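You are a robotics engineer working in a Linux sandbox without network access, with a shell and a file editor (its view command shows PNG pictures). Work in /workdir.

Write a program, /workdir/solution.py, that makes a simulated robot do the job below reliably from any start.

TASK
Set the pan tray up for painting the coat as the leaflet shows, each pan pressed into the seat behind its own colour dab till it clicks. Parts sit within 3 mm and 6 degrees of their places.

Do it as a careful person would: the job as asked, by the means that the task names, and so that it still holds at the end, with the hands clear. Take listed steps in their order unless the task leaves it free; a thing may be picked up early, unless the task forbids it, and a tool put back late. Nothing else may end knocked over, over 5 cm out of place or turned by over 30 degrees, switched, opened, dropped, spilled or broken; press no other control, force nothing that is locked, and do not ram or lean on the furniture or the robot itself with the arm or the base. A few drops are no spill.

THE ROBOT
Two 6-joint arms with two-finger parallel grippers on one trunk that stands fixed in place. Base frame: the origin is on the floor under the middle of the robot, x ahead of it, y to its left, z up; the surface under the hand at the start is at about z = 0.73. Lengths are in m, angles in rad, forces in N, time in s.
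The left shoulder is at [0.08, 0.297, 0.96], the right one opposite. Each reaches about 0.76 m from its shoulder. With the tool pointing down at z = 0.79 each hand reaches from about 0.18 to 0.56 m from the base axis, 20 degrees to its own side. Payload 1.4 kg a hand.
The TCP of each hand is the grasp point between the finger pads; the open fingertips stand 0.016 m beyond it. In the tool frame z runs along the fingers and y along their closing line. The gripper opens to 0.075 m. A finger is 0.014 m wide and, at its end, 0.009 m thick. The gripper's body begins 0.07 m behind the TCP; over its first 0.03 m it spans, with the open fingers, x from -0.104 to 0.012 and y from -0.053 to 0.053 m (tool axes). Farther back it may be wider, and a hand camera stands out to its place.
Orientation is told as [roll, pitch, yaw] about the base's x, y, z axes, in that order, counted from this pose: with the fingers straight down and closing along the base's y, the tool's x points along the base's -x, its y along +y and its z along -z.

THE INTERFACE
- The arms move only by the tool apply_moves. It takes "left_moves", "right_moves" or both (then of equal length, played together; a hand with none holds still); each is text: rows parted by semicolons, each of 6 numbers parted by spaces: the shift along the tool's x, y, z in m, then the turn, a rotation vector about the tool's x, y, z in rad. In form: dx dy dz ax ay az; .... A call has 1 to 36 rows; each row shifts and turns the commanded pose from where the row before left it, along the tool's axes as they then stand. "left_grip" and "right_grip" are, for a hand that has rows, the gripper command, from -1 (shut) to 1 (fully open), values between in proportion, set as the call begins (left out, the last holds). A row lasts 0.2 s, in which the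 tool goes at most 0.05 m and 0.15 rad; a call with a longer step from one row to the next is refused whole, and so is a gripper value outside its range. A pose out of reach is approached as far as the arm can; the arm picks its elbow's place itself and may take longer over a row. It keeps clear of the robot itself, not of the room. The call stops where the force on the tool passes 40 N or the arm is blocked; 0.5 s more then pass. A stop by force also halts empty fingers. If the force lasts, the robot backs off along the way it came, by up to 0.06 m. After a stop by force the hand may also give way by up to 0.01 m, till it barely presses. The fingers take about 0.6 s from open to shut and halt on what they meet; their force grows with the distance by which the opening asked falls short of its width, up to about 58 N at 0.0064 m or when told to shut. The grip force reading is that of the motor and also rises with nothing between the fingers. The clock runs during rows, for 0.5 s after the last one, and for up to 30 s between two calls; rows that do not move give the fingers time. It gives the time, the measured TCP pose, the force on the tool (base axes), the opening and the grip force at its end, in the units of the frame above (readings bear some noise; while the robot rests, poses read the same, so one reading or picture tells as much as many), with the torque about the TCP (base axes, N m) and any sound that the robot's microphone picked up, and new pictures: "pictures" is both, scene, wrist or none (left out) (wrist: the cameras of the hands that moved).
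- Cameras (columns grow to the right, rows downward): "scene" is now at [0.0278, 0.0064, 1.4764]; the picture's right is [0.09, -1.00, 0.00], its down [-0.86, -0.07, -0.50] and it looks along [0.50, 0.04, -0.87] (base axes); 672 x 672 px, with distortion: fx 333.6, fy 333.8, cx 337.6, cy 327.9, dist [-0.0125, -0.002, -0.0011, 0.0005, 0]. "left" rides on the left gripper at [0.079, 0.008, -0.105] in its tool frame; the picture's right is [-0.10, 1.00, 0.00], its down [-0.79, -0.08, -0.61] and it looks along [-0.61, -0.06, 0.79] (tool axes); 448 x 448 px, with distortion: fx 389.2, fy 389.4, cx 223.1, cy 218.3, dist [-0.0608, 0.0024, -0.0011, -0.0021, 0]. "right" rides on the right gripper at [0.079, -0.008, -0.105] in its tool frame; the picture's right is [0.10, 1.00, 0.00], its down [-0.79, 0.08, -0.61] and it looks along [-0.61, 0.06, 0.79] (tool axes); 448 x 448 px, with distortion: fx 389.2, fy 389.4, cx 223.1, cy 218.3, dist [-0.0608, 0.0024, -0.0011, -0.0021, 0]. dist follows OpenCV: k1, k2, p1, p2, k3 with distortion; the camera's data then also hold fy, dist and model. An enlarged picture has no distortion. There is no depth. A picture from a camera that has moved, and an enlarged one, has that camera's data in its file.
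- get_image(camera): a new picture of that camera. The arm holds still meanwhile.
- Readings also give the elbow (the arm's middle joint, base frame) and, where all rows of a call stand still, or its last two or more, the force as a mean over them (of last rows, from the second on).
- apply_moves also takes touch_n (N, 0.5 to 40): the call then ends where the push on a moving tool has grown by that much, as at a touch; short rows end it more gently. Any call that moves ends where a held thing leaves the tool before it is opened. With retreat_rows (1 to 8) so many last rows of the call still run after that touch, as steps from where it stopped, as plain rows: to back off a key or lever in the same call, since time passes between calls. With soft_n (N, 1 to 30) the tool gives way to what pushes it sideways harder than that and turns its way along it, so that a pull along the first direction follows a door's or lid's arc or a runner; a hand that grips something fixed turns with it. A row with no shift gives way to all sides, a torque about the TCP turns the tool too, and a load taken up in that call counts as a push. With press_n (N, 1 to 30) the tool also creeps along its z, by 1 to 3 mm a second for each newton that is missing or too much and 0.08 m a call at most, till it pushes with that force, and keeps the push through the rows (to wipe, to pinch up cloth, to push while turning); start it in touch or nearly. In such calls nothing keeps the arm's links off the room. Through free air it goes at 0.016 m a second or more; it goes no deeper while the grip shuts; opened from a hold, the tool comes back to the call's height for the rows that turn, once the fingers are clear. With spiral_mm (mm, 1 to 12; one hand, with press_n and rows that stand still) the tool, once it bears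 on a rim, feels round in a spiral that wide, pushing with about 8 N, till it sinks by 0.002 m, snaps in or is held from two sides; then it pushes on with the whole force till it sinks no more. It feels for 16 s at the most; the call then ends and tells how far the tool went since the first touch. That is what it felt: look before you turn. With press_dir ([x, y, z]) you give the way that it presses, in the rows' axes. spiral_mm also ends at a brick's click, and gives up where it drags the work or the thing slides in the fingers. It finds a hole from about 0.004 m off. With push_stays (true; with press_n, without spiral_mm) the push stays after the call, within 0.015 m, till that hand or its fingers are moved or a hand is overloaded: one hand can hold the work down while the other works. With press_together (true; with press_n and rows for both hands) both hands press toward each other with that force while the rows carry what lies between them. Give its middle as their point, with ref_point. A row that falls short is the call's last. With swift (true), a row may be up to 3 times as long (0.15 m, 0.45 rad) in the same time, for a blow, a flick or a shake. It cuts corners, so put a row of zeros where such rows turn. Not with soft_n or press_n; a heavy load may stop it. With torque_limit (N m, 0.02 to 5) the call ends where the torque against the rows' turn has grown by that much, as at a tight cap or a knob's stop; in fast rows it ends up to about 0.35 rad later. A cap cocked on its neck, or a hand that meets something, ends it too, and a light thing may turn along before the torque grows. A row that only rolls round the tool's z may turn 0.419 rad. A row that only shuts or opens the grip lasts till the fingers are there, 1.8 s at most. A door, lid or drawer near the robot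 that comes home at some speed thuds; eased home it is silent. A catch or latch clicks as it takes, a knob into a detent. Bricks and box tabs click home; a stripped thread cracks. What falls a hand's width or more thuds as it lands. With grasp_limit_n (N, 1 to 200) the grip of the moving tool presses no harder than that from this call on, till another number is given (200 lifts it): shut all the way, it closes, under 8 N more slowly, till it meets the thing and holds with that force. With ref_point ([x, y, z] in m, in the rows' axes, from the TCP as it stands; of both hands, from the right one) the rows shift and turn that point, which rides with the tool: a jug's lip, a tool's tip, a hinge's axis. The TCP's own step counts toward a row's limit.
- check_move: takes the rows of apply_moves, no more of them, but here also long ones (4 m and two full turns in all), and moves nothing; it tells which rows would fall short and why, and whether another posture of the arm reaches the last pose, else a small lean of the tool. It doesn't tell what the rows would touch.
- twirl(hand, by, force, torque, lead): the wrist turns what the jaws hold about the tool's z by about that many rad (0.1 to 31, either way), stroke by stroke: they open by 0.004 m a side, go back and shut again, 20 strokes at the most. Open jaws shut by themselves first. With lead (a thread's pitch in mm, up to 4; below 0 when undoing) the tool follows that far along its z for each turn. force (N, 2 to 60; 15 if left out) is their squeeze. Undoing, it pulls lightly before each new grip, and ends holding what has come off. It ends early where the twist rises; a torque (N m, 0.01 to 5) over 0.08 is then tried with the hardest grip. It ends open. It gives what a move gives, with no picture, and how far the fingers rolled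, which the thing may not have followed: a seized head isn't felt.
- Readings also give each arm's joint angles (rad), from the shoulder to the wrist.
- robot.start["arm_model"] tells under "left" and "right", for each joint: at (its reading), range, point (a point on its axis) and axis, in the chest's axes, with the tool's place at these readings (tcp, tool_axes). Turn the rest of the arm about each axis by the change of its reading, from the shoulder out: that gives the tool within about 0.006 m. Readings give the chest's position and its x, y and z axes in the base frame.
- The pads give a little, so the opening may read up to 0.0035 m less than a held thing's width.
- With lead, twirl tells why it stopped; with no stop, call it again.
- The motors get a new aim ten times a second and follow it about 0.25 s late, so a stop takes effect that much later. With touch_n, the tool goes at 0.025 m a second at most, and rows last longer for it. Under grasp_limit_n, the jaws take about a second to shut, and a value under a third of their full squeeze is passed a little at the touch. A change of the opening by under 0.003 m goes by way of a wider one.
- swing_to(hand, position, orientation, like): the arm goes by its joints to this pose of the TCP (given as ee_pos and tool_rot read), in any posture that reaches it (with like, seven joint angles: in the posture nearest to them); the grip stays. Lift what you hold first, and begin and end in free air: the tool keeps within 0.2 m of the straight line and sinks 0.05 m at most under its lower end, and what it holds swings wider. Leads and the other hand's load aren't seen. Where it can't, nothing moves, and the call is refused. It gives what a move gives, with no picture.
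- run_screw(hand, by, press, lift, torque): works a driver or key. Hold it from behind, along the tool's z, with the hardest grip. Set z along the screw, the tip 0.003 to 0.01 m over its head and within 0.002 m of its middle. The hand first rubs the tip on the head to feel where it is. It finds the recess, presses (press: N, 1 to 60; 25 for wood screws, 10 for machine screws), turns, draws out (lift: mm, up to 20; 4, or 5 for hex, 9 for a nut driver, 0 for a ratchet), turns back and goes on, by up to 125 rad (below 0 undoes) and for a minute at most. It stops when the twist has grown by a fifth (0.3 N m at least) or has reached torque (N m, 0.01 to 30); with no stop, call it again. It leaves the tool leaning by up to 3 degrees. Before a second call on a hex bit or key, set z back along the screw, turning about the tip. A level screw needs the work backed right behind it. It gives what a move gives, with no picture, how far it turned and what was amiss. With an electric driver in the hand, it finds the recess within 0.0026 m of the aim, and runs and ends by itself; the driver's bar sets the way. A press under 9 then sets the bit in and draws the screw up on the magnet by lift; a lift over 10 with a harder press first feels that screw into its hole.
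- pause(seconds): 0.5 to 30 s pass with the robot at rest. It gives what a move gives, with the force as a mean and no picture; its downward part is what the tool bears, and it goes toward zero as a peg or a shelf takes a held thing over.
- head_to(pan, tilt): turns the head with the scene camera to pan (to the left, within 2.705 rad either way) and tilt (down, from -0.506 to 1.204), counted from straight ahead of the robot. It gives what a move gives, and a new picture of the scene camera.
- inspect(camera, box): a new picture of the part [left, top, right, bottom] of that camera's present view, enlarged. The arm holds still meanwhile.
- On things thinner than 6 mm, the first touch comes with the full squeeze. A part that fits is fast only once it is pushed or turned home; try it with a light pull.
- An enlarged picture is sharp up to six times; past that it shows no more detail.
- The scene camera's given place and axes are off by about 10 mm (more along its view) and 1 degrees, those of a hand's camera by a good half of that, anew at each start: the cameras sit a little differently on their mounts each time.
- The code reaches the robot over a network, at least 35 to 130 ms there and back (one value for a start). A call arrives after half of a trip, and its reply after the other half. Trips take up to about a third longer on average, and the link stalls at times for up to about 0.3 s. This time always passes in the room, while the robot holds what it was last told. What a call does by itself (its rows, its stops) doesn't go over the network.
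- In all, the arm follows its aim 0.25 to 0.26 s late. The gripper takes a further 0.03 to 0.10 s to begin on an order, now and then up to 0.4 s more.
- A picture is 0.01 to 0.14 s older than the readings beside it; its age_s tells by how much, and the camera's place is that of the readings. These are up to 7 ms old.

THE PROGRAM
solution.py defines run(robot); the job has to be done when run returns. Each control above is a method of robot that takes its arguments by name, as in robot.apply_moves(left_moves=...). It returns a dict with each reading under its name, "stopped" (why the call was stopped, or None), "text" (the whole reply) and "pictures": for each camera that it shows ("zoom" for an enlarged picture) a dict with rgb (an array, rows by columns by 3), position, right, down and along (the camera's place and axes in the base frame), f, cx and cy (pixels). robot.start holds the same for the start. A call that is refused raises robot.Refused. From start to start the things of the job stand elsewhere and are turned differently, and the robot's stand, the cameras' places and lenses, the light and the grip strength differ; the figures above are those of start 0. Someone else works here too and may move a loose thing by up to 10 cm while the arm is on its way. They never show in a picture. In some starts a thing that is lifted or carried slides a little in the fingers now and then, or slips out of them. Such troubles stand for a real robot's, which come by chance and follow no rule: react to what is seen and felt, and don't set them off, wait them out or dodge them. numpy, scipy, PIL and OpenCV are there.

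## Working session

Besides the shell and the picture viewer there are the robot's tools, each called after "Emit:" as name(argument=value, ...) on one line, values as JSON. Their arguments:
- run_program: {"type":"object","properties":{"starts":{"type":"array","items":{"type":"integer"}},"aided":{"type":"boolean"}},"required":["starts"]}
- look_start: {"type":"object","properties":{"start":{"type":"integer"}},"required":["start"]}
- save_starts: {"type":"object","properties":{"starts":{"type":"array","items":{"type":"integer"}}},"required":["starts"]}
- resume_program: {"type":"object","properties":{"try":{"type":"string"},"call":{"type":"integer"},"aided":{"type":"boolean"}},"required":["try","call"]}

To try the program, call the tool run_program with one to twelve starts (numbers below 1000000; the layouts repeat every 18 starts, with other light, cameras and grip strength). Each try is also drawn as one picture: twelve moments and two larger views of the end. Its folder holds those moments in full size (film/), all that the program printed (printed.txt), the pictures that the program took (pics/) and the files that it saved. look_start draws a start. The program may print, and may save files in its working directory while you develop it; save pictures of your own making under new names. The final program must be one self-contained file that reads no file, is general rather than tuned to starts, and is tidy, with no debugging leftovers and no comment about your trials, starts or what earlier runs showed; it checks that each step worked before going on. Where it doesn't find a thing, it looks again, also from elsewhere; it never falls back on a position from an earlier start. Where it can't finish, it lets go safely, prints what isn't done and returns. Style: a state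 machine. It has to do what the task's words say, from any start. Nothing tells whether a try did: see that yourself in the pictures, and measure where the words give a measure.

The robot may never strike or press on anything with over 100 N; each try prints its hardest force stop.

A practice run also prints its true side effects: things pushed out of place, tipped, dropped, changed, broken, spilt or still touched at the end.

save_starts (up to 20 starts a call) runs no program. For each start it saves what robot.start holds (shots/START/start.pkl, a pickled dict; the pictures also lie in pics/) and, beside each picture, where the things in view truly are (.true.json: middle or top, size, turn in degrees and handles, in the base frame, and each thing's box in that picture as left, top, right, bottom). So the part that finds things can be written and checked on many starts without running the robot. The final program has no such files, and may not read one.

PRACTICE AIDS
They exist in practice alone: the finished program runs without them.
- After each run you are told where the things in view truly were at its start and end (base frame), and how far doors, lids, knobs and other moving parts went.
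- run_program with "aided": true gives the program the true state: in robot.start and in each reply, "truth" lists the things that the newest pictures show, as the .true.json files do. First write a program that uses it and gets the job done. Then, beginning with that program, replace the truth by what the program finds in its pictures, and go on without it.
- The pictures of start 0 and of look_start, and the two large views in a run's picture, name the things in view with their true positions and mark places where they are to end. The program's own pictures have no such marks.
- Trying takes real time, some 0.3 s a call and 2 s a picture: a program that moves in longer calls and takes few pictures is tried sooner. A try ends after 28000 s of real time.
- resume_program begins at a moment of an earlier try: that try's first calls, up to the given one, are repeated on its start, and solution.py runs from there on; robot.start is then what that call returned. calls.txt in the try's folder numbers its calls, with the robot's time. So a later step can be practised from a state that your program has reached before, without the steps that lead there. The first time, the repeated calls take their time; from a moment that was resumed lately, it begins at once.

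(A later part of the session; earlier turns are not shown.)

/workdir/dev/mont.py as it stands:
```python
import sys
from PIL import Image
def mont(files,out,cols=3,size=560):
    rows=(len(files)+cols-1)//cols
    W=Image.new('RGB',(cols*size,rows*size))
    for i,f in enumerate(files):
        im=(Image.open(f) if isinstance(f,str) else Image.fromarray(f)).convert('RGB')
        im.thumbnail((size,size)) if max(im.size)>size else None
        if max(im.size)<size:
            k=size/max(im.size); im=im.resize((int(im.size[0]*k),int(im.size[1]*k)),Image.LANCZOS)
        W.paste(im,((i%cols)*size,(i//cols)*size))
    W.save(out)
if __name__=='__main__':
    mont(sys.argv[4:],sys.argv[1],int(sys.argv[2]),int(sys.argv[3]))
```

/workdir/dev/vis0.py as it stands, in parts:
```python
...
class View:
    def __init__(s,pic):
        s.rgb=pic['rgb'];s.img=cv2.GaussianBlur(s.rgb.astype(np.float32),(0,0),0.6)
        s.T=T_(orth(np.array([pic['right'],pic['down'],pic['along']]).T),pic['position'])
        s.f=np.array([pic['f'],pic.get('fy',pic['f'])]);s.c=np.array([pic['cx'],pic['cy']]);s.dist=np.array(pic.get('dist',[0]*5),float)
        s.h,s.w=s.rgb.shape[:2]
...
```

View /tmp/a.png

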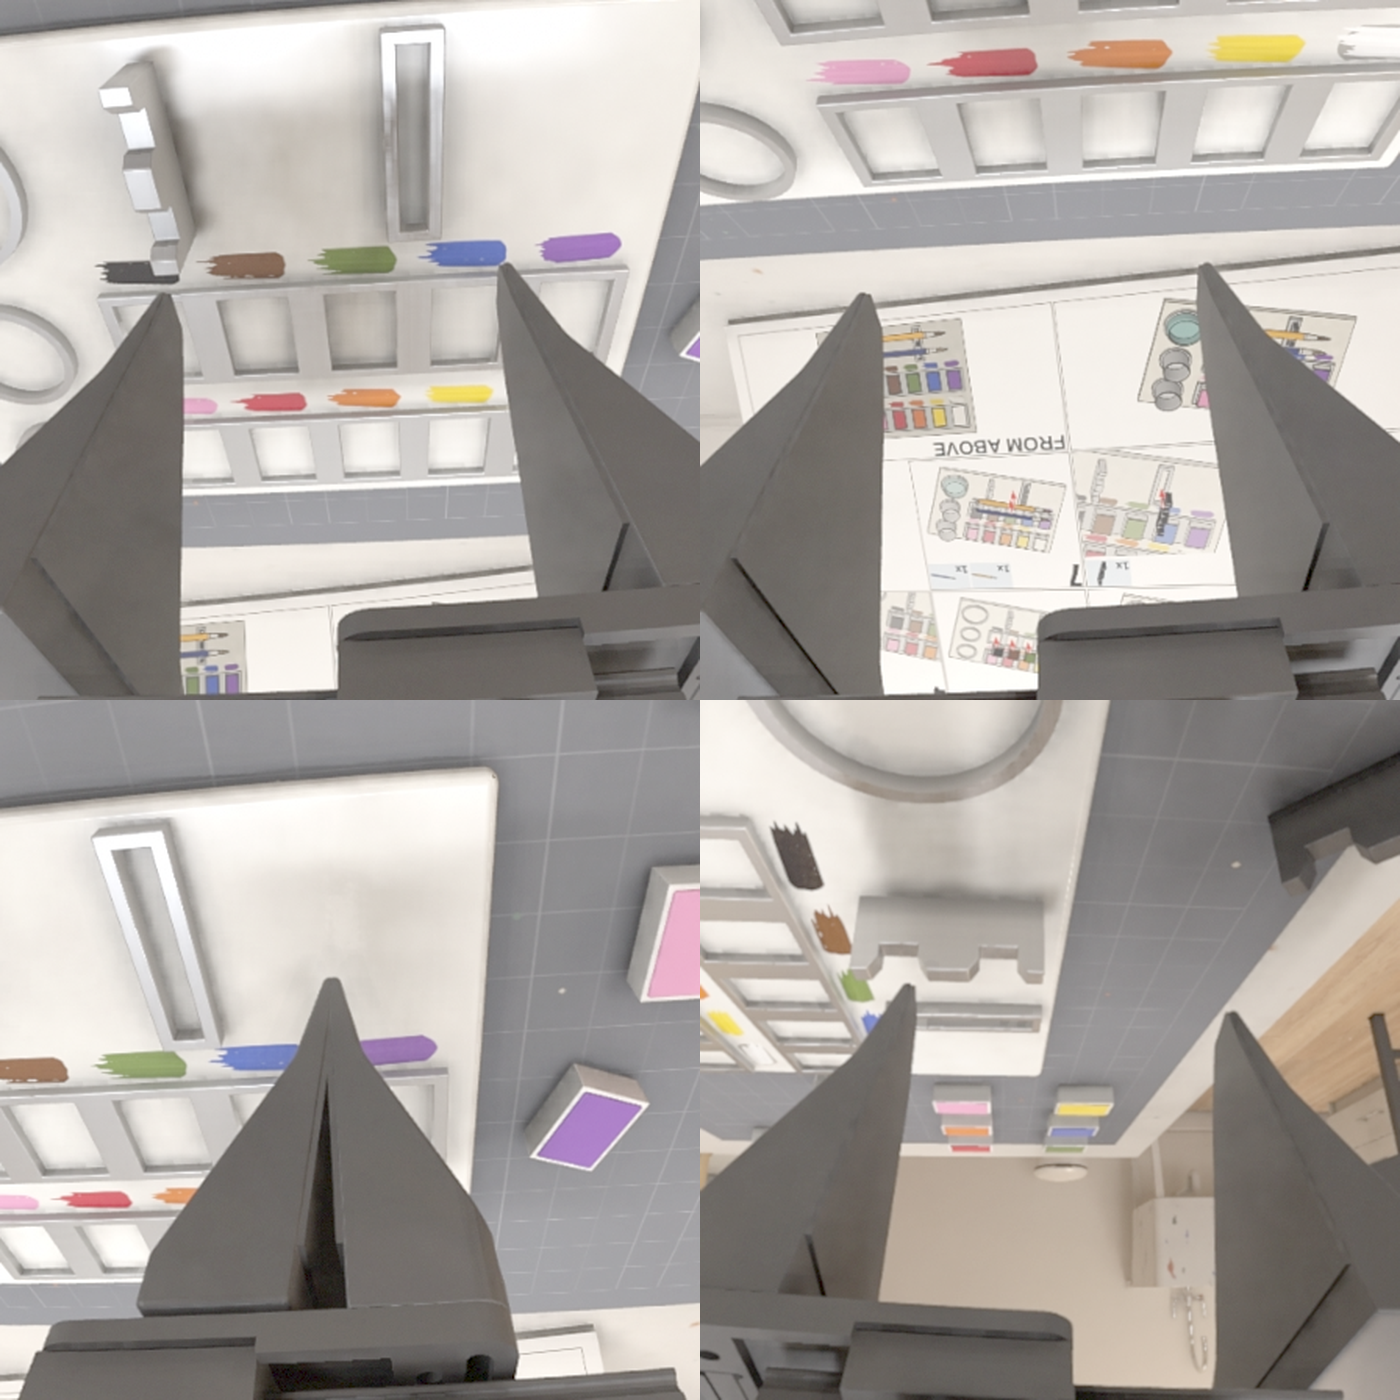

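View /tmp/b.png

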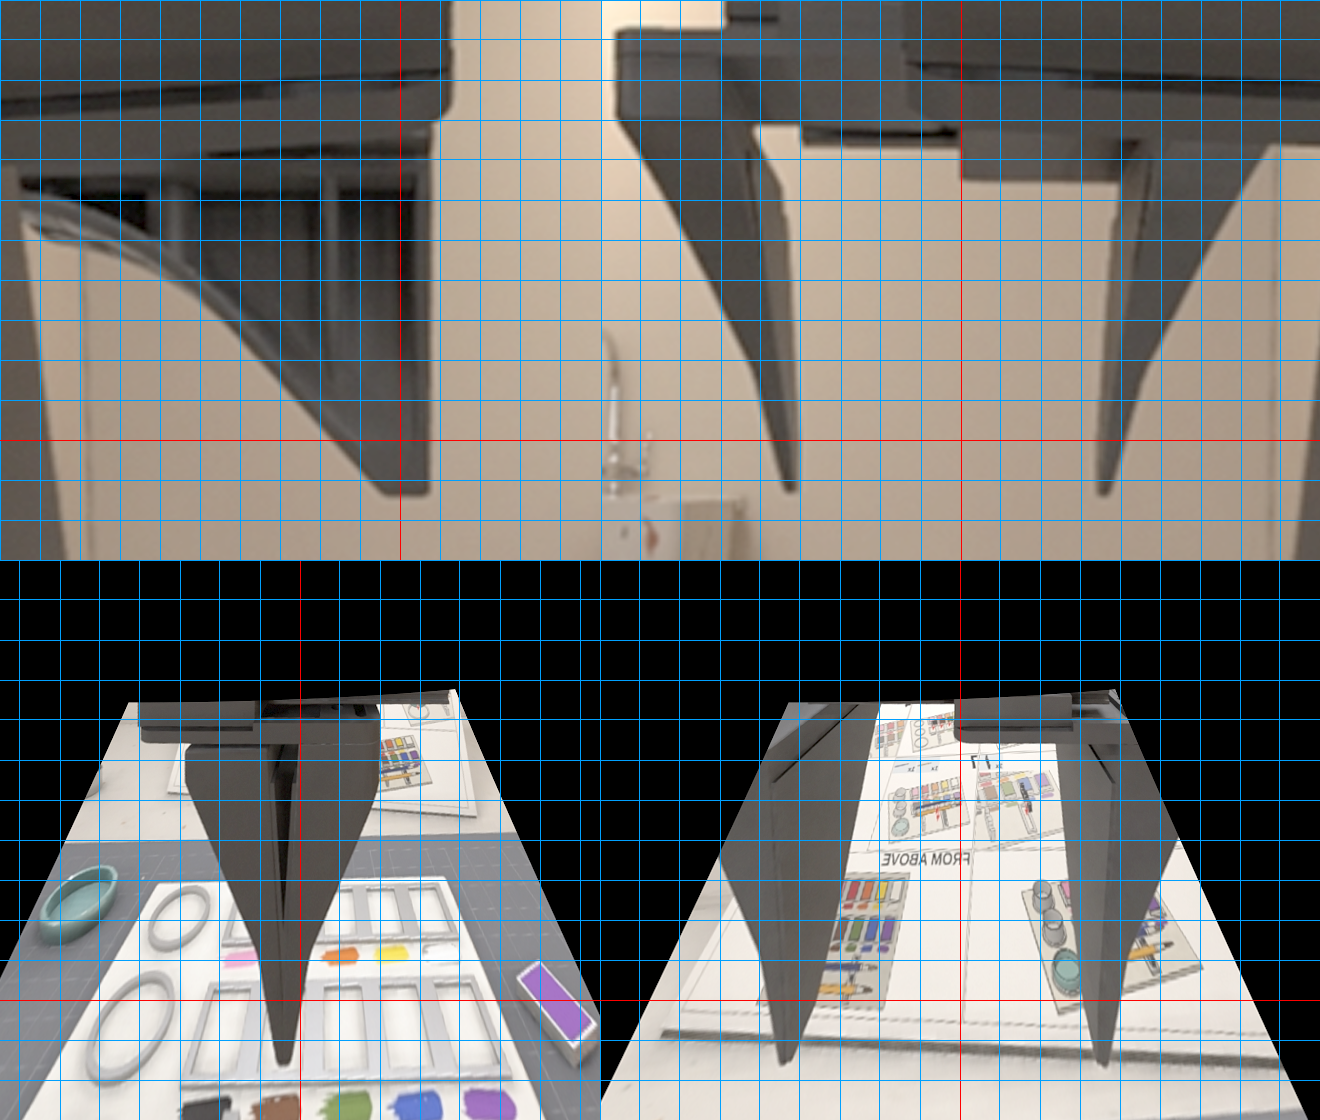

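```bash
cd /workdir/src; cat > p1_geometry.py <<'E'
"""Sets the pan tray up as its leaflet shows.

The scene camera finds the tray and the parts, a planner picks a hand and a hold for each part
(by way of a free spot on the mat where one hold will not do), and the hand's camera steers the
grasp and the insertion. Lengths are in mm and angles in degrees; a pose is a 4 x 4 matrix.
"""
import itertools

import cv2
import numpy as np
from scipy.optimize import linear_sum_assignment
from scipy.spatial import ConvexHull
from scipy.spatial.transform import Rotation

# ---------------------------------------------------------------------------------- geometry

X, Y, Z = np.eye(3)
norm = np.linalg.norm


def pose(place=(0, 0, 0), turn=(0, 0, 0)):
    """The pose at a place, turned by a rotation vector or matrix."""
    T = np.eye(4)
    T[:3, 3] = place
    T[:3, :3] = turn if np.ndim(turn) == 2 else Rotation.from_rotvec(turn, degrees=True).as_matrix()
    return T


def spin(axis, angle):
    return pose(turn=axis * angle)


def inv(T):
    return np.linalg.inv(T)


def apply(T, points):
    """Points carried by a pose, or by each of a stack of poses."""
    return points @ np.swapaxes(T[..., :3, :3], -1, -2) + T[..., None, :3, 3]


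def gap(A, B):
    """Shift and rotation vector, in the outer frame's axes, that take pose A to pose B."""
    turn = Rotation.from_matrix(B[:3, :3] @ A[:3, :3].T).as_rotvec(degrees=True)
    return np.r_[B[:3, 3] - A[:3, 3], turn]


def moved(T, by):
    return pose(T[:3, 3] + by[:3], pose(turn=by[3:])[:3, :3] @ T[:3, :3])


def raised(T, height):
    return pose(Z * height) @ T


def tilt(T):
    return np.degrees(np.arccos(np.clip(T[..., 2, 2], -1, 1)))


def corners(low, high):
    return np.array(list(itertools.product(*zip(low, high))), float)


def circle(centre, radius, count):
    angle = np.arange(count) * 2 * np.pi / count
    return np.add(centre, radius * np.c_[np.cos(angle), np.sin(angle), 0 * angle])


def hull(points):
    """The planes of the convex solid round some points, repeated to a fixed count."""
    planes = np.unique(ConvexHull(points).equations.round(6), axis=0)
    return np.resize(planes, (20, 4))


def hidden(points, eye, solids, swell):
    """Which points lie behind one of the convex solids, swollen by so much, as seen from the eye."""
    if not len(solids):
        return np.zeros(len(points), bool)
    solids = np.asarray(solids)
    start = np.einsum("pi,sji->psj", points, solids[..., :3]) + solids[..., 3] - swell
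    end = solids[..., :3] @ eye + solids[..., 3] - swell
    cross = start / np.where(start == end, 1e-9, start - end)
    enter = np.where(start >= end, cross, 0).max(2)
    leave = np.where(start < end, cross, 1).min(2)
    return (np.maximum(enter, 0) < np.minimum(leave, 1)).any(1)


class Shape:
    """What a camera can make out of a thing: its edges, its tinted faces and what it hides."""

    def __init__(self, half=(0, 0, 0), step=2.0):
        self.half = np.array(half, float)
        self.step = step
        self.edges = np.zeros((0, 9))       # point, tangent, side from which alone it shows
        self.lathe = np.zeros((0, 3))       # station on the axis, radius, slope
        self.axis = Z
        self.solids = []
        self.skin = np.zeros((0, 3))
        self.round = False

    def path(self, points, facing=(0, 0, 0)):
        points = np.array(points, float)
        for a, b in zip(points, points[1:]):
            count = max(1, int(norm(b - a) / self.step))
            part = (np.arange(count) + 1.0)[:, None] / (count + 1)
            rest = np.tile(np.r_[(b - a) / norm(b - a), facing], (count, 1))
            self.edges = np.r_[self.edges, np.c_[a + part * (b - a), rest]]

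    def frame(self, centre, half_x, half_y, facing=0):
        """A level rectangle; facing 1 or -1 shows each side from outside or inside only."""
        for out, along in ((X * half_x, Y * half_y), (Y * half_y, X * half_x)):
            for side in (1, -1):
                middle = np.add(centre, side * out)
                self.path([middle - along, middle + along], facing * side * out / norm(out))

    def ring(self, centre, radius, facing=0):
        out = circle((0, 0, 0), 1, int(2 * np.pi * radius / self.step))
        self.edges = np.r_[self.edges, np.c_[centre + radius * out, np.cross(Z, out), facing * out]]

    def turned(self, axis, profile):
        """The outline of a round body from its profile of (station, radius)."""
        self.axis = axis
        for a, b in zip(np.array(profile, float), profile[1:]):
            count = max(1, int((b[0] - a[0]) / self.step))
            part = (np.arange(count) + 1.0)[:, None] / (count + 1)
            slope = np.full(count, (b[1] - a[1]) / (b[0] - a[0]))
            self.lathe = np.r_[self.lathe, np.c_[a + part * (b - a), slope]]

    def seen_from(self, eye):
        """Points and tangents of the edges that show from an eye in the shape's own frame."""
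        edges = self.edges
        sight = eye - edges[:, :3]
        facing = (sight * edges[:, 6:]).sum(1) / norm(sight, axis=1)
        edges = edges[(facing > 0.1) | ~edges[:, 6:].any(1)]
        found = [edges[~hidden(edges[:, :3], eye, self.solids, -0.2), :6]]
        across = eye - self.axis * (eye @ self.axis)
        station, radius, slope = self.lathe.T[:, :, None]
        cos = (radius + slope * (eye @ self.axis - station)) / (norm(across) + 1e-9)
        across /= norm(across) + 1e-9
        for side in (1, -1):
            out = cos * across + side * np.sqrt(abs(1 - cos ** 2)) * np.cross(self.axis, across)
            tangent = (self.axis + slope * out) / np.hypot(1, slope)
            found.append(np.c_[station * self.axis + radius * out, tangent][abs(cos[:, 0]) < 0.9])
        found = np.concatenate(found)
        return found[:, :3], found[:, 3:]

E
cat > p3_vision.py <<'E'
# ------------------------------------------------------------------------------------ vision

class View:
    """A picture with its camera: pose in the world, lens, and the things that block its sight."""

    def __init__(self, picture, camera=None):
        self.rgb = picture["rgb"]
        self.smooth = cv2.GaussianBlur(self.rgb.astype(np.float32), (0, 0), 0.6)
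        self.size = np.array(self.rgb.shape[1::-1])
        self.focal = np.array([picture["f"], picture.get("fy", picture["f"])])
        self.centre = np.array([picture["cx"], picture["cy"]])
        self.lens = picture.get("dist", np.zeros(5))
        u, _, v = np.linalg.svd(np.c_[picture["right"], picture["down"], picture["along"]])
        self.told = pose(1000 * np.array(picture["position"]), u @ v)
        self.camera = self.told if camera is None else camera
        self.blocks = []                    # (pose in the camera's frame, shape)
        self.strokes = None

    def block(self, T, shape):
        self.blocks.append((inv(self.camera) @ T, shape))

    def project(self, points):
        local = (points - self.camera[:3, 3]) @ self.camera[:3, :3]
        x, y = (local[..., k] / np.maximum(local[..., 2], 10) for k in (0, 1))
        r = np.minimum(x * x + y * y, 2.5)
        k1, k2, p1, p2, k3 = self.lens
        gain = 1 + r * (k1 + r * (k2 + r * k3))
        bent = [x * gain + 2 * p1 * x * y + p2 * (r + 2 * x * x),
                y * gain + p1 * (r + 2 * y * y) + 2 * p2 * x * y]
        return np.stack(bent, -1) * self.focal + self.centre

    def slopes(self, points):
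        """Pixels per mm that points move in the picture along each world axis."""
        return np.stack([self.project(points + axis * .5) - self.project(points - axis * .5)
                         for axis in (X, Y, Z)], -1)

    def shows(self, points, border=4):
        """Which world points lie in the picture and are not behind a known thing."""
        pixels = self.project(points)
        clear = ((pixels >= border) & (pixels < self.size - 1 - border)).all(1)
        for T, shape in self.blocks:
            back = inv(self.camera @ T)
            clear[clear] = ~hidden(apply(back, points[clear]), inv(T)[:3, 3], shape.solids, 1.0)
        return clear

    def outline(self, shape, T):
        """The edges of a shape that show: own-frame points, pixels and normals in the picture."""
        points, tangents = shape.seen_from((inv(T) @ self.camera)[:3, 3])
        clear = self.shows(apply(T, points))
        points, tangents = points[clear], tangents[clear]
        pixels = self.project(apply(T, points))
        along = self.project(apply(T, points + 0.1 * tangents)) - pixels
        return points, pixels, along[:, ::-1] * (-1, 1) / (norm(along, axis=1)[:, None] + 1e-12)

    def sample(self, pixels, image=None):
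        pixels = np.asarray(pixels, np.float32)
        return cv2.remap(self.smooth if image is None else image, pixels[..., 0], pixels[..., 1],
                         cv2.INTER_CUBIC, borderMode=cv2.BORDER_REPLICATE)

    def colour(self, points):
        return np.median(self.sample(self.project(points)[None])[0], axis=0)

    def edges_near(self, pixels, normals, reach):
        """For each pixel, how far along its normal the likeliest edge lies, and how sure it is."""
        steps = np.arange(-reach - 1, reach + 1.01, 0.5)
        across = pixels[:, None] + normals[:, None] * steps[:, None]
        along = normals[:, None, ::-1] * (-1, 1)
        profile = sum(self.sample(across + k * along) for k in (-2, -1, 0, 1, 2)) / 5
        rise = norm(profile[:, 2:] - profile[:, :-2], axis=2) / np.sqrt(3)
        before, peak, after = rise[:, :-2], rise[:, 1:-1], rise[:, 2:]
        merit = np.sqrt(peak) * np.exp(-0.5 * (steps[2:-2] / (0.6 * reach)) ** 2)
        merit *= (peak >= before) & (peak > after) & (peak > 1.5)
        best = np.arange(len(pixels)), merit.argmax(1)
        bend = np.minimum(before[best] - 2 * peak[best] + after[best], -1e-6)
        offset = steps[2:-2][best[1]] + np.clip((before[best] - after[best]) / bend / 4, -.5, .5)
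        return offset, (merit[best] > 0) * np.minimum(peak[best] / 6, 1)

    def stroke_maps(self):
        """How much each pixel looks like an edge, for eight directions of the normal."""
        if self.strokes is None:
            dx, dy = (cv2.Sobel(self.smooth, cv2.CV_32F, *d) / 8 for d in ((1, 0), (0, 1)))
            total = np.sqrt((dx ** 2 + dy ** 2).mean(2)) + 1e-3
            self.strokes = []
            for angle in np.arange(8) * np.pi / 8:
                part = np.sqrt(((dx * np.cos(angle) + dy * np.sin(angle)) ** 2).mean(2))
                stroke = (total ** 2 / (total ** 2 + 16) * (part / total) ** 6).astype(np.float32)
                near, wide = (cv2.GaussianBlur(stroke, (0, 0), blur) for blur in (1.0, 6))
                self.strokes.append(near - 0.7 * wide)
        return self.strokes


def window_mean(maps, pixels, reach):
    """The mean, over pixels and their maps, of the square windows round them."""
    total = np.zeros((2 * reach + 1, 2 * reach + 1), np.float32)
    for image, (u, v) in zip(maps, np.round(pixels).astype(int) - reach):
        piece = image[max(v, 0):max(v + 2 * reach + 1, 0), max(u, 0):max(u + 2 * reach + 1, 0)]
        top, left = max(-v, 0), max(-u, 0)
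        total[top:top + piece.shape[0], left:left + piece.shape[1]] += piece
    return total / max(len(pixels), 1)


def slide(view, shape, T, reach, depth=1.0, tint=None, count=1):
    """Slides a shape's outline over the picture by up to reach mm: the best (merit, pose) pairs.

    depth weighs a change of height against a level shift; tint is a map of the shape's colour.
    """
    _, pixels, normals = view.outline(shape, T)
    if len(pixels) < 12:
        return []
    every = slice(None, None, len(pixels) // 250 + 1)
    slopes = view.slopes(T[:3, 3] if shape.half.max() < 90 else view_target(view, T))
    radius = int(reach * norm(slopes, 2)) + 1
    ways = np.round(np.arctan2(normals[:, 1], normals[:, 0]) * 8 / np.pi).astype(int) % 8
    merit = window_mean([view.stroke_maps()[way] for way in ways[every]], pixels[every], radius)
    if tint is not None:
        spots = view.project(apply(T, shape.skin))
        merit += 0.3 * window_mean([tint] * len(spots), spots, radius)
    loose = np.diag([1, 1, depth ** 2]) @ slopes.T
    back = loose @ inv(slopes @ loose)
    found = []
    for _ in range(count):
        _, best, _, at = cv2.minMaxLoc(merit)
        found.append((best, pose(back @ (np.array(at) - radius)) @ T))
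        cv2.circle(merit, at, int(8 * norm(slopes, 2)), -1, -1)
    return found


def view_target(view, T):
    """Where the camera's axis meets the level of a pose."""
    eye, along = view.camera[:3, 3], view.camera[:3, 2]
    return eye + along * np.clip((T[2, 3] - eye[2]) / min(along[2], -0.1), 100, 900)


def fit(views, shape, T, spread, prior=None, reaches=(5, 4, 3, 2, 1.5, 1.5)):
    """Draws a shape's edges onto those in the pictures, held to a prior pose by its spread.

    Gives the pose, the share of its edges that the pictures bear out, and the pose's spread.
    """
    prior = T if prior is None else prior
    stiffness = np.diag(1 / np.square(spread, dtype=float))
    for reach in reaches:
        pairs = []
        for view in views:
            points, pixels, normals = view.outline(shape, T)
            if len(points):
                offset, sure = view.edges_near(pixels, normals, reach)
                pairs.append((view, points, pixels + normals * offset[:, None], normals, sure))
        if sum(len(pair[1]) for pair in pairs) < 12:
            return T, 0.0, np.array(spread, float)
        sure = np.concatenate([pair[4] for pair in pairs])
        for _ in range(3):
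            rows, misses = [], []
            for view, points, targets, normals, _ in pairs:
                world = apply(T, points)
                pull = np.einsum("pi,pij->pj", normals, view.slopes(world))
                rows.append(np.c_[pull, np.radians(np.cross(world - T[:3, 3], pull))])
                misses.append(((targets - view.project(world)) * normals).sum(1))
            rows, misses = np.concatenate(rows), np.concatenate(misses)
            weights = sure / (1 + (misses / (0.4 * reach)) ** 2) ** 2
            knowledge = rows.T @ (rows * weights[:, None]) + stiffness
            T = moved(T, np.linalg.solve(knowledge, rows.T @ (weights * misses)
                                         + stiffness @ gap(T, prior)))
    support = np.mean(sure / (1 + (misses / 1.0) ** 4))
    return T, support, np.sqrt(np.diag(inv(knowledge)))


def locate(view, shape, prior, spread, reach):
    """Like fit, for a shape that may lie up to reach mm from its prior and turned a little."""
    tries = [prior]
    if spread[5] > 1 and not shape.round:
        tries += [moved(prior, np.r_[0, 0, 0, 0, 0, side * spread[5]]) for side in (1, -1)]
    found = [pair for T in tries for pair in slide(view, shape, T, reach, spread[2] / spread[0])]
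    starts = [T for _, T in sorted(found, key=lambda pair: -pair[0])[:2]] + [prior]
    return max((fit([view], shape, T, spread, prior) for T in starts), key=lambda result: result[1])

E
cat > /workdir/dev/lib.py <<'E'
import glob,pickle,json,sys,time
for _f in sorted(glob.glob('/workdir/src/p[0-9]*.py')): exec(compile(open(_f).read(),_f,'exec'))
sys.path.insert(0,'/workdir/dev')
from mont import mont
np.set_printoptions(suppress=True,linewidth=200,precision=2)
def load(run): return pickle.load(open(glob.glob(f'/workdir/runs/{run}/log.pkl')[0],'rb'))
def draw(view,items,k=2,gamma=0.7,crop=None):
    im=cv2.resize(np.uint8(255*(view.rgb/255.)**gamma),None,fx=k,fy=k,interpolation=cv2.INTER_CUBIC)
    cols=[(255,0,0),(0,200,0),(0,120,255),(255,0,255),(255,160,0)]
    for j,(shape,T) in enumerate(items):
        for u,w in view.outline(shape,T)[1]:
            cv2.circle(im,(int(((u+.5)*k-.5)*16),int(((w+.5)*k-.5)*16)),18,cols[j%5],-1,cv2.LINE_AA,4)
    if crop is not None:
        u,w=(np.array(crop[:2])*k).astype(int);r=int(crop[2]*k)
        im=cv2.copyMakeBorder(im,r,r,r,r,0)[max(w,0):max(w,0)+2*r,max(u,0):max(u,0)+2*r]
    return im
def ortho(view,T,ext,res=0.1,grid=5,gamma=0.6):
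    "picture rectified onto the plane z=0 of pose T"
    A,B=np.meshgrid(np.arange(ext[0],ext[1],res),np.arange(ext[2],ext[3],res))
    im=view.sample(view.project(apply(T,np.stack([A,B,0*A],-1).reshape(-1,3))).reshape(*A.shape,2),view.rgb)
    im=np.uint8(255*(im/255.)**gamma).copy();o=im.copy()
    for x in np.arange(np.ceil(ext[0]/grid)*grid,ext[1],grid): cv2.line(o,(int(round((x-ext[0])/res)),0),(int(round((x-ext[0])/res)),9999),(255,0,0) if x==0 else (0,200,255),1)
    for x in np.arange(np.ceil(ext[2]/grid)*grid,ext[3],grid): cv2.line(o,(0,int(round((x-ext[2])/res))),(9999,int(round((x-ext[2])/res))),(255,0,0) if x==0 else (0,200,255),1)
    return cv2.addWeighted(im,.55,o,.45,0)
def stack(ims,out):
    w=max(i.shape[1] for i in ims)
    cv2.imwrite(out,np.vstack([cv2.copyMakeBorder(i,0,4,0,w-i.shape[1],0) for i in ims])[...,::-1])
E
cd /workdir/dev; cat > c3.py <<'E'
from lib import *
O={(o[0],o[1]):o for o in pickle.load(open('cal1.pkl','rb'))}
def cam(k):
    T=O[k][4].copy();T[:3,3]*=1000;return T
l6=load('006_start0');l3=load('003_start0');TR=pose((450,30,738))
v=View(l6[22][2]['pictures']['zoom'],cam(('006',21)))
a=ortho(v,TR@pose((-64.7,-24,8))@spin(X,90),(-35,35,-5,35),0.08)
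v=View(l6[15][2]['pictures']['right'],cam(('006',15)))
b=ortho(v,pose((326,-222,751))@spin(Z,90),(-40,90,-15,15),0.1)
c=ortho(v,pose((386,-222,751))@spin(Z,90),(-40,90,-15,15),0.1)
# scene view of brushes
l4=load('004_start0')
stack([a,b,c],'/tmp/a.png')
E
python3 c3.py
```

```text
(no output)
```

View /tmp/a.png

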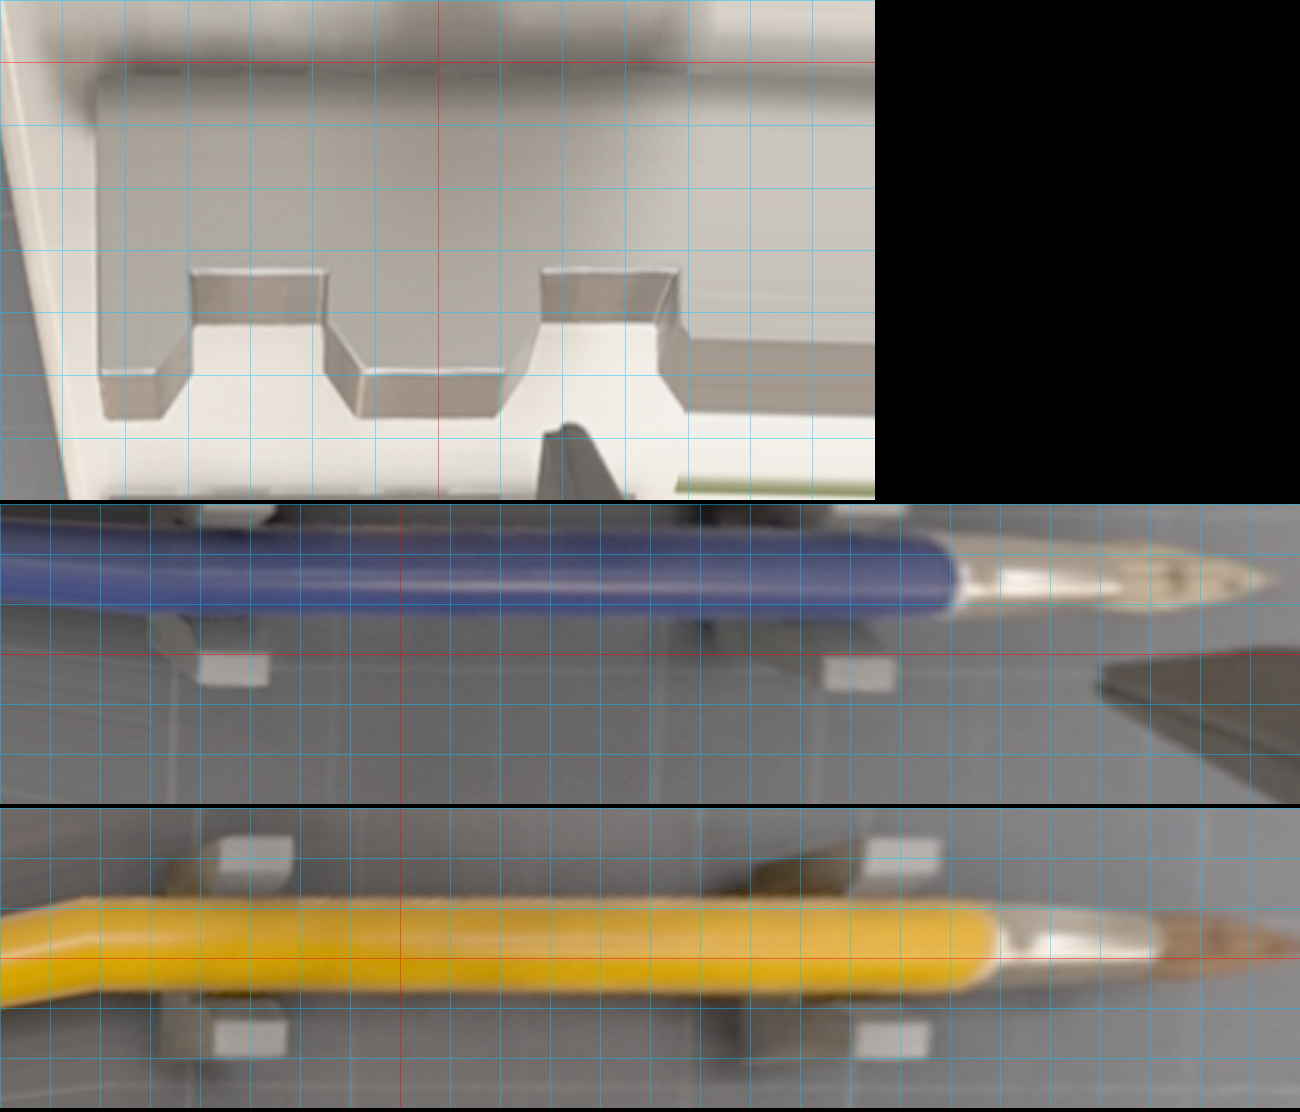

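```bash
cd /workdir/src; cat > p2_shapes.py <<'E'
# ------------------------------------------------------------------ the things and their places

MAT_TOP, MAT_THICKNESS = 738.0, 8.0
PLATE = 11.0                                # the tray's floor over the mat
SEATS = [(x, 110.0 - 37 * k) for x in (67.5, 3.5) for k in range(5)]    # the back row first
DAB_BEFORE_SEAT = 27.0
RINGS = [(67.4, -96.1), (7.4, -96.1), (-60.6, -96.1)]
SLOT, FIXED_REST = (-64.7, 54.2), (-64.7, -19.8)
NOTCH, NOTCH_FLOOR = 14.0, 16.0
BRUSH_MIDDLE = 25.0


def add_rest(shape, centre):
    half = np.array([(27, -12), (27, 12), (22.5, 12), (19.4, 8), (19.4, 4), (8.6, 4), (8.6, 8), (5.6, 12)])
    profile = np.r_[half, half[::-1] * (-1, 1), half[:1]]
    faces = [np.insert(profile, 1, side, axis=1) + centre for side in (-4, 4)]
    for points in faces + list(np.stack(faces, 1)[:-1]):
        shape.path(points)
    for piece in ([(-27, -12), (27, -12), (-27, 4), (27, 4)],
                  [(-8.6, 0), (8.6, 0), (-8.6, 8), (8.6, 8), (-5.6, 12), (5.6, 12)],
                  [(27, 0), (19.4, 0), (19.4, 8), (22.5, 12), (27, 12)],
                  [(-27, 0), (-19.4, 0), (-19.4, 8), (-22.5, 12), (-27, 12)]):
        shape.solids.append(hull(np.add([(x, y, z) for x, z in piece for y in (-4, 4)], centre)))


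def tray_shape():
    shape = Shape((100, 135, 35), step=4.0)
    walls = [(seat, 17.3, 12.45, 3.45, -1) for seat in SEATS]
    walls += [(seat, 21.0, 91.1, 3.45, 1) for seat in (SEATS[2], SEATS[7])]
    walls += [(SLOT, 27.5, 4.6, 5.6, -1), (SLOT, 30.6, 8.0, 5.6, 1)]
    for place, half_x, half_y, height, facing in walls:
        shape.frame((*place, PLATE + height), half_x, half_y)
        if half_y > 5:
            shape.frame((*place, PLATE), half_x, half_y, facing)
    for place, bore in zip(RINGS, (19.43, 19.43, 26.43)):
        for radius, facing in ((bore, -1), (bore + 3.55, 1)):
            shape.ring((*place, PLATE + 4.7), radius)
            shape.ring((*place, PLATE), radius, facing)
    add_rest(shape, (*FIXED_REST, PLATE + 12))
    shape.frame((0, 0, PLATE - 0.5), 100, 135, -1)
    shape.solids.append(hull(corners((-100, -135, 0), (100, 135, PLATE - 0.5))))
    return shape


def pan_shape():
    shape = Shape((17, 12, 7))
    for height in (7, -7):
        shape.frame((0, 0, height), 17, 12)
    shape.frame((0, 0, 7), 15.5, 10.5)
    for low, high in corners(-shape.half, shape.half).reshape(4, 2, 3):
        shape.path([low, high])
    shape.solids = [hull(corners(-shape.half, shape.half))]
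    shape.skin = np.r_[corners((-16, -11, 7), (16, 11, 7))[::2], corners((-15, -11, 0), (15, 11, 0))[::2]]
    return shape


def cup_shape(radius, height, wall):
    shape = Shape((radius, radius, height / 2))
    shape.round = True
    shape.ring(Z * height / 2, radius)
    shape.ring(Z * height / 2, radius - wall)
    shape.ring(-Z * height / 2, radius)
    shape.turned(Z, [(-height / 2, radius), (height / 2, radius)])
    shape.solids = [hull(np.r_[circle(Z * height / 2, radius, 18), circle(-Z * height / 2, radius, 18)])]
    shape.skin = circle((0, 0, 0), radius * 0.7, 12)
    return shape


def rest_shape():
    shape = Shape((27, 4, 12))
    add_rest(shape, (0, 0, 0))
    shape.skin = np.array([(x, 0, z) for x in range(-24, 25, 8) for z in (-6, 2)], float)
    return shape


def brush_shape():
    shape = Shape((80, 5, 5))
    shape.turned(X, [(-79, 3.2), (-60, 4.6), (-30, 5), (20, 5), (42, 4.3), (58, 3.1), (66, 3.2), (79, 0.6)])
    for station, radius in ((-79.5, 2.5), (42, 4.3), (58, 3.1)):
        hoop = circle((0, 0, station), radius, 12)[:, ::-1]
        for a, b in zip(hoop, np.roll(hoop, 1, axis=0)):
            shape.path([a, b], (a + b) * (0, 1, 1) / (2 * radius))
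    shape.solids = [hull(corners((-80, -4.5, -4.5), (80, 4.5, 4.5)))]
    shape.skin = np.outer(np.arange(-70, 40, 6), X)
    return shape


def hand_shape(opening):
    """The fingers and the gripper's body in the tool frame."""
    shape = Shape()
    for side in (1, -1):
        def spot(x, out, z):
            return x, side * (opening / 2 + out), z
        front = [spot(5.5, 2.3, 16), spot(5.5, 7.3, -13), spot(5.5, 24, -54)]
        shape.path([spot(5.5, 0, 16)] + front)
        if opening > 60:
            shape.path([spot(-5.5, 0, 16), spot(-44, 1.5, -24)], -side * Y)
        shape.solids += [hull([spot(x, out, z) for z, back, thick in levels for x in (5.5, back)
                               for out in (0, thick)])
                         for levels in (((16, -5.5, 2.3), (-13, -33, 7.3)), ((-13, -33, 7.3), (-70, -90, 30)))]
    shape.solids.append(hull(corners((-104, -53, -100), (10, 53, -66))))
    return shape


TRAY, PAN, REST, BRUSH = tray_shape(), pan_shape(), rest_shape(), brush_shape()
DIPPER, DISH = cup_shape(19, 30, 1.5), cup_shape(26, 18, 3)
MAT = Shape((170, 350, 0), step=6.0)
MAT.frame((0, 0, 0), 170, 350)

E
cd /workdir/dev; cat > c4.py <<'E'
from lib import *
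import glob
def survey(s):
    log=load(f'00[45]_start{s}'); tr={}
    for t in json.load(open('truth.json'))[str(s)]: tr.setdefault(t['name'],[]).append(t)
    return log,tr
def tpose(t):
    return pose(np.array(t['centre'])*1000,Z*(t['yaw']+90))
if __name__=='__main__':
  acc=[]
  for s in range(0,18,2):
    log,tr=survey(s)
    TR=pose(np.r_[np.array(tr['pan tray'][0]['centre'][:2])*1000,738])
    vs=[View(log[i][2]['pictures']['zoom']) for i in (3,4)]
    t0=time.time()
    T,sup,sd=locate(vs[0],TRAY,TR,(20,20,15,1.5,1.5,1.5),40)
    T,sup,sd=fit(vs,TRAY,T,(20,20,15,1.5,1.5,1.5),TR)
    C=TR@inv(T)
    for v in vs: v.camera=C@v.camera
    M,ms,msd=fit(vs,MAT,TR@pose((-10,0,0)),(10,10,10,1,1,1))
    print(s,gap(TR,T),round(sup,2),sd,'mat',gap(TR,M),round(ms,2),round(time.time()-t0,2))
    P=[]
    for n in tr:
        if n.endswith(' pan'):
            Tp=tpose(tr[n][0]);F,sp,_=fit(vs[:1],PAN,Tp,(5,5,.1,.1,.1,5));P.append(np.r_[gap(Tp,F),sp])
    print('  pans',np.mean(P,0),np.std(P,0))
    acc.append([ortho(vs[1],pose(TR[:3,3]+(x,-252,13))@spin(Z,90),(-90,90,-15,15),0.13).astype(float) for x in (-124,-64)])
  acc=np.mean(acc,0).astype(np.uint8)
  stack([acc[0],acc[1],draw(vs[0],[(TRAY,TR),(MAT,M)],2,crop=(500,350,300))],'/tmp/a.png')
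E
python3 c4.py
```

```text
0 [  5.92   0.35 -10.68   0.19   1.02   0.7 ] 0.91 [0.27 0.05 0.43 0.08 0.09 0.04] mat [-8.2   1.53 -4.63 -0.17 -0.34 -0.1 ] 1.0 1.36
  pans [-0.68  0.1  -0.    0.   -0.    0.12  0.79] [0.89 0.45 0.   0.   0.   1.09 0.07]Traceback (most recent call last):
  File "/workdir/dev/c4.py", line 13, in <module>
    TR=pose(np.r_[np.array(tr['pan tray'][0]['centre'][:2])*1000,738])
                           ~~^^^^^^^^^^^^
KeyError: 'pan tray'
```

View /tmp/a.png

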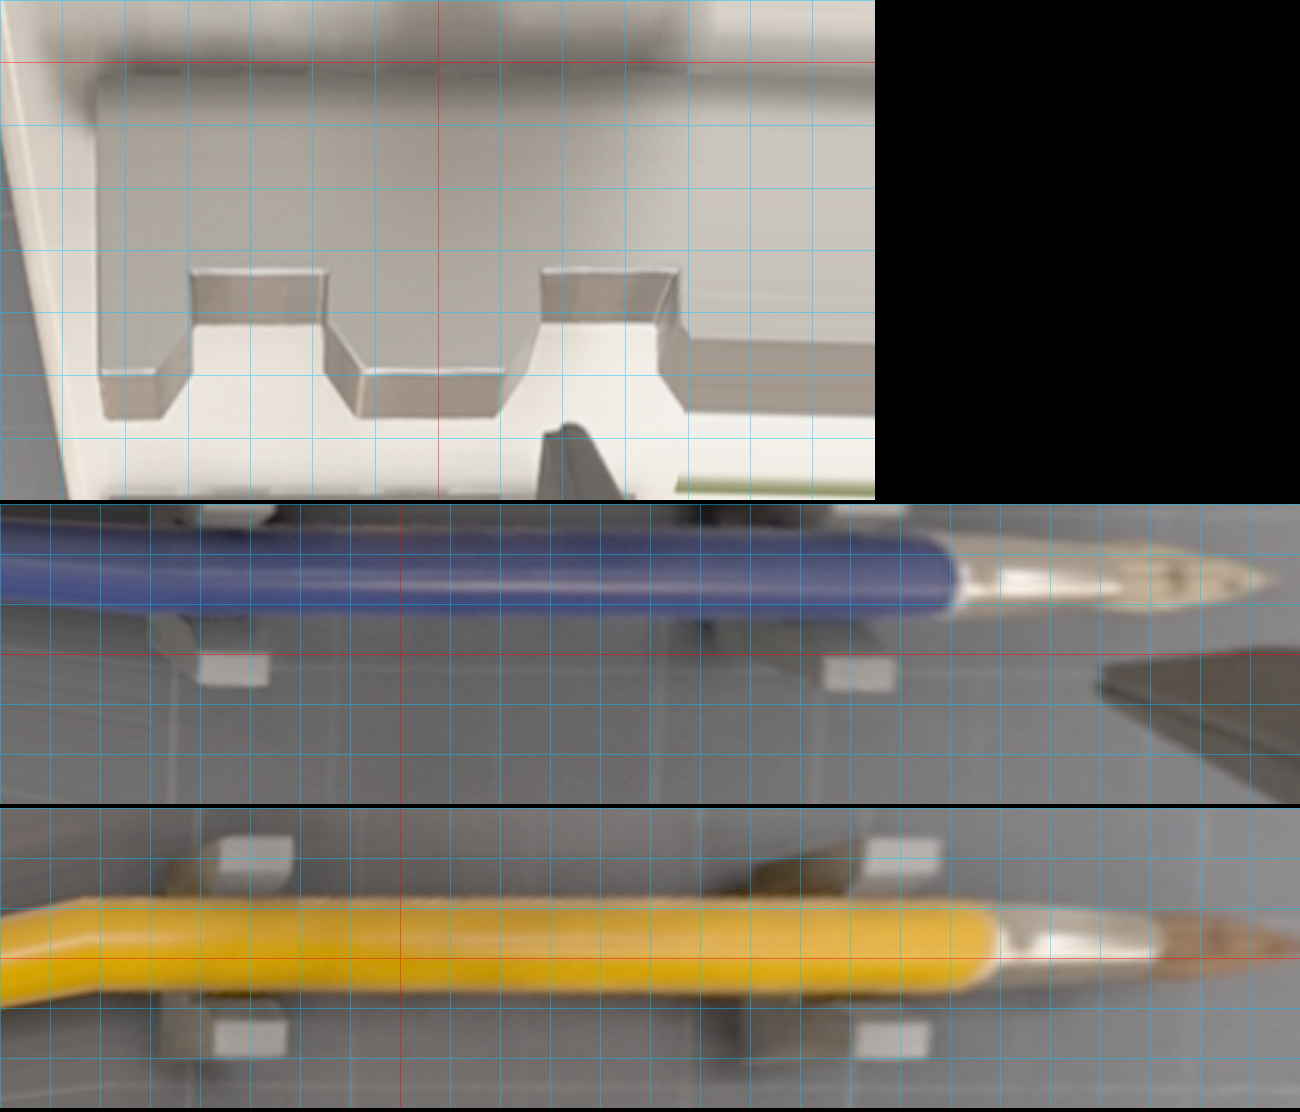

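```bash
cd /workdir/dev; python3 - <<'E'
from lib import *
out={}
for s in range(18):
    log=load(f'00[45]_start{s}')
    tr=log[2][2].get('truth')
    old=json.load(open('truth.json'))[str(s)]
    names=[t['name'] for t in tr]
    extra=[t for t in old if not any(np.allclose(t['centre'],u['centre'],atol=.004) for u in tr)]
    out[s]=tr+extra
    print(s,len(tr),len(extra),[t['name'] for t in extra],'pan tray' in names)
print(tr[0])
json.dump(out,open('truth2.json','w'))
E
sed -i "s/truth.json/truth2.json/" c4.py; python3 c4.py
```

```text
0 16 1 ['pan tray'] False
1 16 1 ['pan tray work mat'] False
2 16 1 ['pan tray work mat'] False
3 16 1 ['pan tray work mat'] False
4 16 1 ['pan tray work mat'] False
5 16 2 ['pan tray work mat', 'pan tray'] False
6 16 1 ['pan tray work mat'] False
7 16 0 [] False
8 16 0 [] False
9 16 1 ['pan tray'] False
10 16 1 ['pan tray'] False
11 16 1 ['pan tray work mat'] False
12 16 1 ['pan tray'] False
13 16 0 [] False
14 16 2 ['pan tray', 'pan tray work mat'] False
15 16 1 ['pan tray work mat'] False
16 16 1 ['pan tray'] False
17 16 0 [] False
{'name': 'steel dipper', 'centre': [0.456, -0.363, 0.753], 'size': [0.039, 0.038, 0.03], 'yaw': 106.0, 'tilt': 0, 'foot_top_z': [0.738, 0.768]}
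0 [  5.92   0.35 -10.68   0.19   1.02   0.7 ] 0.91 [0.27 0.05 0.43 0.08 0.09 0.04] mat [-8.2   1.53 -4.63 -0.17 -0.34 -0.1 ] 1.0 1.37
  pans [-0.68  0.1  -0.    0.   -0.    0.12  0.79] [0.89 0.45 0.   0.   0.   1.09 0.07]Traceback (most recent call last):
  File "/workdir/dev/c4.py", line 13, in <module>
    TR=pose(np.r_[np.array(tr['pan tray'][0]['centre'][:2])*1000,738])
                           ~~^^^^^^^^^^^^
KeyError: 'pan tray'
```

```bash
cd /workdir/dev; python3 - <<'E'
import json,numpy as np
T=json.load(open('truth2.json'))
for s,tr in T.items():
    b=[t for t in tr if t['name'].startswith('blue')][0]['centre'];y=[t for t in tr if t['name'].startswith('yellow')][0]['centre']
    c=np.round(np.add(b[:2],(.124,.252)),2)
    print(s,b,y,c,[(t['name'],t['centre'],t['size']) for t in tr if 'tray' in t['name']])
    T[s]=[t for t in tr if 'tray' not in t['name']]+[dict(name='pan tray',centre=[*c,0.755],yaw=-90,tilt=0)]
json.dump(T,open('truth2.json','w'))
E
python3 c4.py
```

```text
0 [0.326, -0.222, 0.751] [0.386, -0.222, 0.751] [0.45 0.03] [('pan tray', [0.45, 0.03, 0.755], [0.27, 0.2, 0.035])]
1 [0.426, -0.222, 0.751] [0.486, -0.222, 0.751] [0.55 0.03] [('pan tray work mat', [0.54, 0.03, 0.742], [0.7, 0.34, 0.024])]
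2 [0.376, -0.122, 0.751] [0.436, -0.122, 0.751] [0.5  0.13] [('pan tray work mat', [0.49, 0.13, 0.742], [0.7, 0.34, 0.024])]
3 [0.426, -0.172, 0.751] [0.486, -0.172, 0.751] [0.55 0.08] [('pan tray work mat', [0.54, 0.08, 0.742], [0.7, 0.34, 0.024])]
4 [0.426, -0.272, 0.751] [0.486, -0.272, 0.751] [ 0.55 -0.02] [('pan tray work mat', [0.54, -0.02, 0.742], [0.7, 0.34, 0.024])]
5 [0.426, -0.172, 0.751] [0.486, -0.172, 0.751] [0.55 0.08] [('pan tray work mat', [0.54, 0.08, 0.742], [0.7, 0.34, 0.024]), ('pan tray', [0.55, 0.08, 0.755], [0.27, 0.2, 0.035])]
6 [0.376, -0.172, 0.751] [0.436, -0.172, 0.751] [0.5  0.08] [('pan tray work mat', [0.49, 0.08, 0.742], [0.7, 0.34, 0.024])]
7 [0.276, -0.222, 0.751] [0.336, -0.222, 0.751] [0.4  0.03] []
8 [0.326, -0.272, 0.751] [0.386, -0.272, 0.751] [ 0.45 -0.02] []
9 [0.326, -0.172, 0.751] [0.386, -0.172, 0.751] [0.45 0.08] [('pan tray', [0.45, 0.08, 0.755], [0.27, 0.2, 0.035])]
10 [0.376, -0.272, 0.751] [0.436, -0.272, 0.751] [ 0.5  -0.02] [('pan tray', [0.5, -0.02, 0.755], [0.27, 0.2, 0.035])]
11 [0.426, -0.222, 0.751] [0.486, -0.222, 0.751] [0.55 0.03] [('pan tray work mat', [0.54, 0.03, 0.742], [0.7, 0.34, 0.024])]
12 [0.226, -0.222, 0.751] [0.286, -0.222, 0.751] [0.35 0.03] [('pan tray', [0.35, 0.03, 0.755], [0.27, 0.2, 0.035])]
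13 [0.276, -0.172, 0.751] [0.336, -0.172, 0.751] [0.4  0.08] []
14 [0.326, -0.172, 0.751] [0.386, -0.172, 0.751] [0.45 0.08] [('pan tray', [0.45, 0.08, 0.755], [0.27, 0.2, 0.035]), ('pan tray work mat', [0.44, 0.08, 0.742], [0.7, 0.34, 0.024])]
15 [0.426, -0.222, 0.751] [0.486, -0.222, 0.751] [0.55 0.03] [('pan tray work mat', [0.54, 0.03, 0.742], [0.7, 0.34, 0.024])]
16 [0.326, -0.272, 0.751] [0.386, -0.272, 0.751] [ 0.45 -0.02] [('pan tray', [0.45, -0.02, 0.755], [0.27, 0.2, 0.035])]
17 [0.326, -0.272, 0.751] [0.386, -0.272, 0.751] [ 0.45 -0.02] []
0 [  5.92   0.35 -10.68   0.19   1.02   0.7 ] 0.91 [0.27 0.05 0.43 0.08 0.09 0.04] mat [-8.2   1.53 -4.63 -0.17 -0.34 -0.1 ] 1.0 1.16
  pans [-0.68  0.1  -0.    0.   -0.    0.12  0.79] [0.89 0.45 0.   0.   0.   1.09 0.07]
2 [17.51  2.12  2.3   0.42 -0.33  0.12] 0.92 [0.33 0.09 0.47 0.08 0.09 0.05] mat [-9.45  1.87 -2.48 -0.09 -0.14 -0.07] 0.98 1.08
  pans [-0.53  0.74 -0.    0.   -0.   -0.65  0.82] [0.81 0.54 0.   0.   0.   1.33 0.06]
4 [ 5.98  1.57 17.26  0.52 -0.38  0.14] 0.8 [0.46 0.06 0.59 0.09 0.11 0.05] mat [-10.85   1.2    0.9   -0.72  -0.22  -0.16] 0.97 1.17
  pans [ 0.85  0.64  0.    0.   -0.    0.27  0.88] [0.83 0.45 0.   0.   0.   1.06 0.06]
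6 [-5.65 -2.   14.31  0.23 -0.33  0.94] 0.92 [0.27 0.06 0.4  0.07 0.08 0.04] mat [-8.77  1.74 -3.55 -0.1  -0.23 -0.06] 0.98 1.24
  pans [-0.79  0.39  0.    0.   -0.   -0.05  0.87] [0.76 0.71 0.   0.   0.   1.22 0.09]
8 [-2.6   1.15  0.3   0.08  0.61 -0.25] 0.9 [0.27 0.05 0.45 0.09 0.09 0.04] mat [-8.38  1.52 -4.38 -0.22 -0.35 -0.13] 0.96 1.14
  pans [-0.11  0.42 -0.    0.   -0.   -0.19  0.79] [0.81 0.47 0.   0.   0.   1.82 0.07]
10 [-8.66  0.07  3.95  0.55  1.13 -0.38] 0.92 [0.29 0.05 0.43 0.08 0.08 0.04] mat [-8.28  1.41 -4.2  -0.14 -0.29 -0.06] 0.98 1.16
  pans [-0.21  0.56 -0.    0.   -0.   -0.06  0.81] [0.71 0.41 0.   0.   0.   2.   0.07]
12 [-11.24  -4.96   2.11   0.07   0.77  -0.03] 0.87 [0.22 0.06 0.47 0.11 0.12 0.04] mat [-9.57  1.4  -3.31 -0.45 -0.29 -0.19] 0.62 1.25
  pans [-0.32  0.11 -0.    0.   -0.   -0.26  0.81] [0.55 0.58 0.   0.   0.   1.23 0.07]
14 [-19.13  -9.48   0.74   0.07   0.66  -0.65] 0.92 [0.23 0.05 0.39 0.07 0.08 0.04] mat [-8.95  1.76 -3.55 -0.23 -0.2  -0.13] 0.98 1.08
  pans [-0.18  0.27  0.    0.   -0.   -0.09  0.79] [0.93 0.65 0.   0.   0.   1.22 0.07]
16 [-9.38 -8.67  0.17  0.22  0.51 -0.12] 0.91 [0.27 0.06 0.45 0.09 0.1  0.04] mat [-8.5   1.46 -4.19 -0.15 -0.25 -0.09] 0.98 1.2
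  pans [-0.2   0.5  -0.    0.   -0.    0.64  0.83] [0.82 0.49 0.   0.   0.   0.92 0.05]
```

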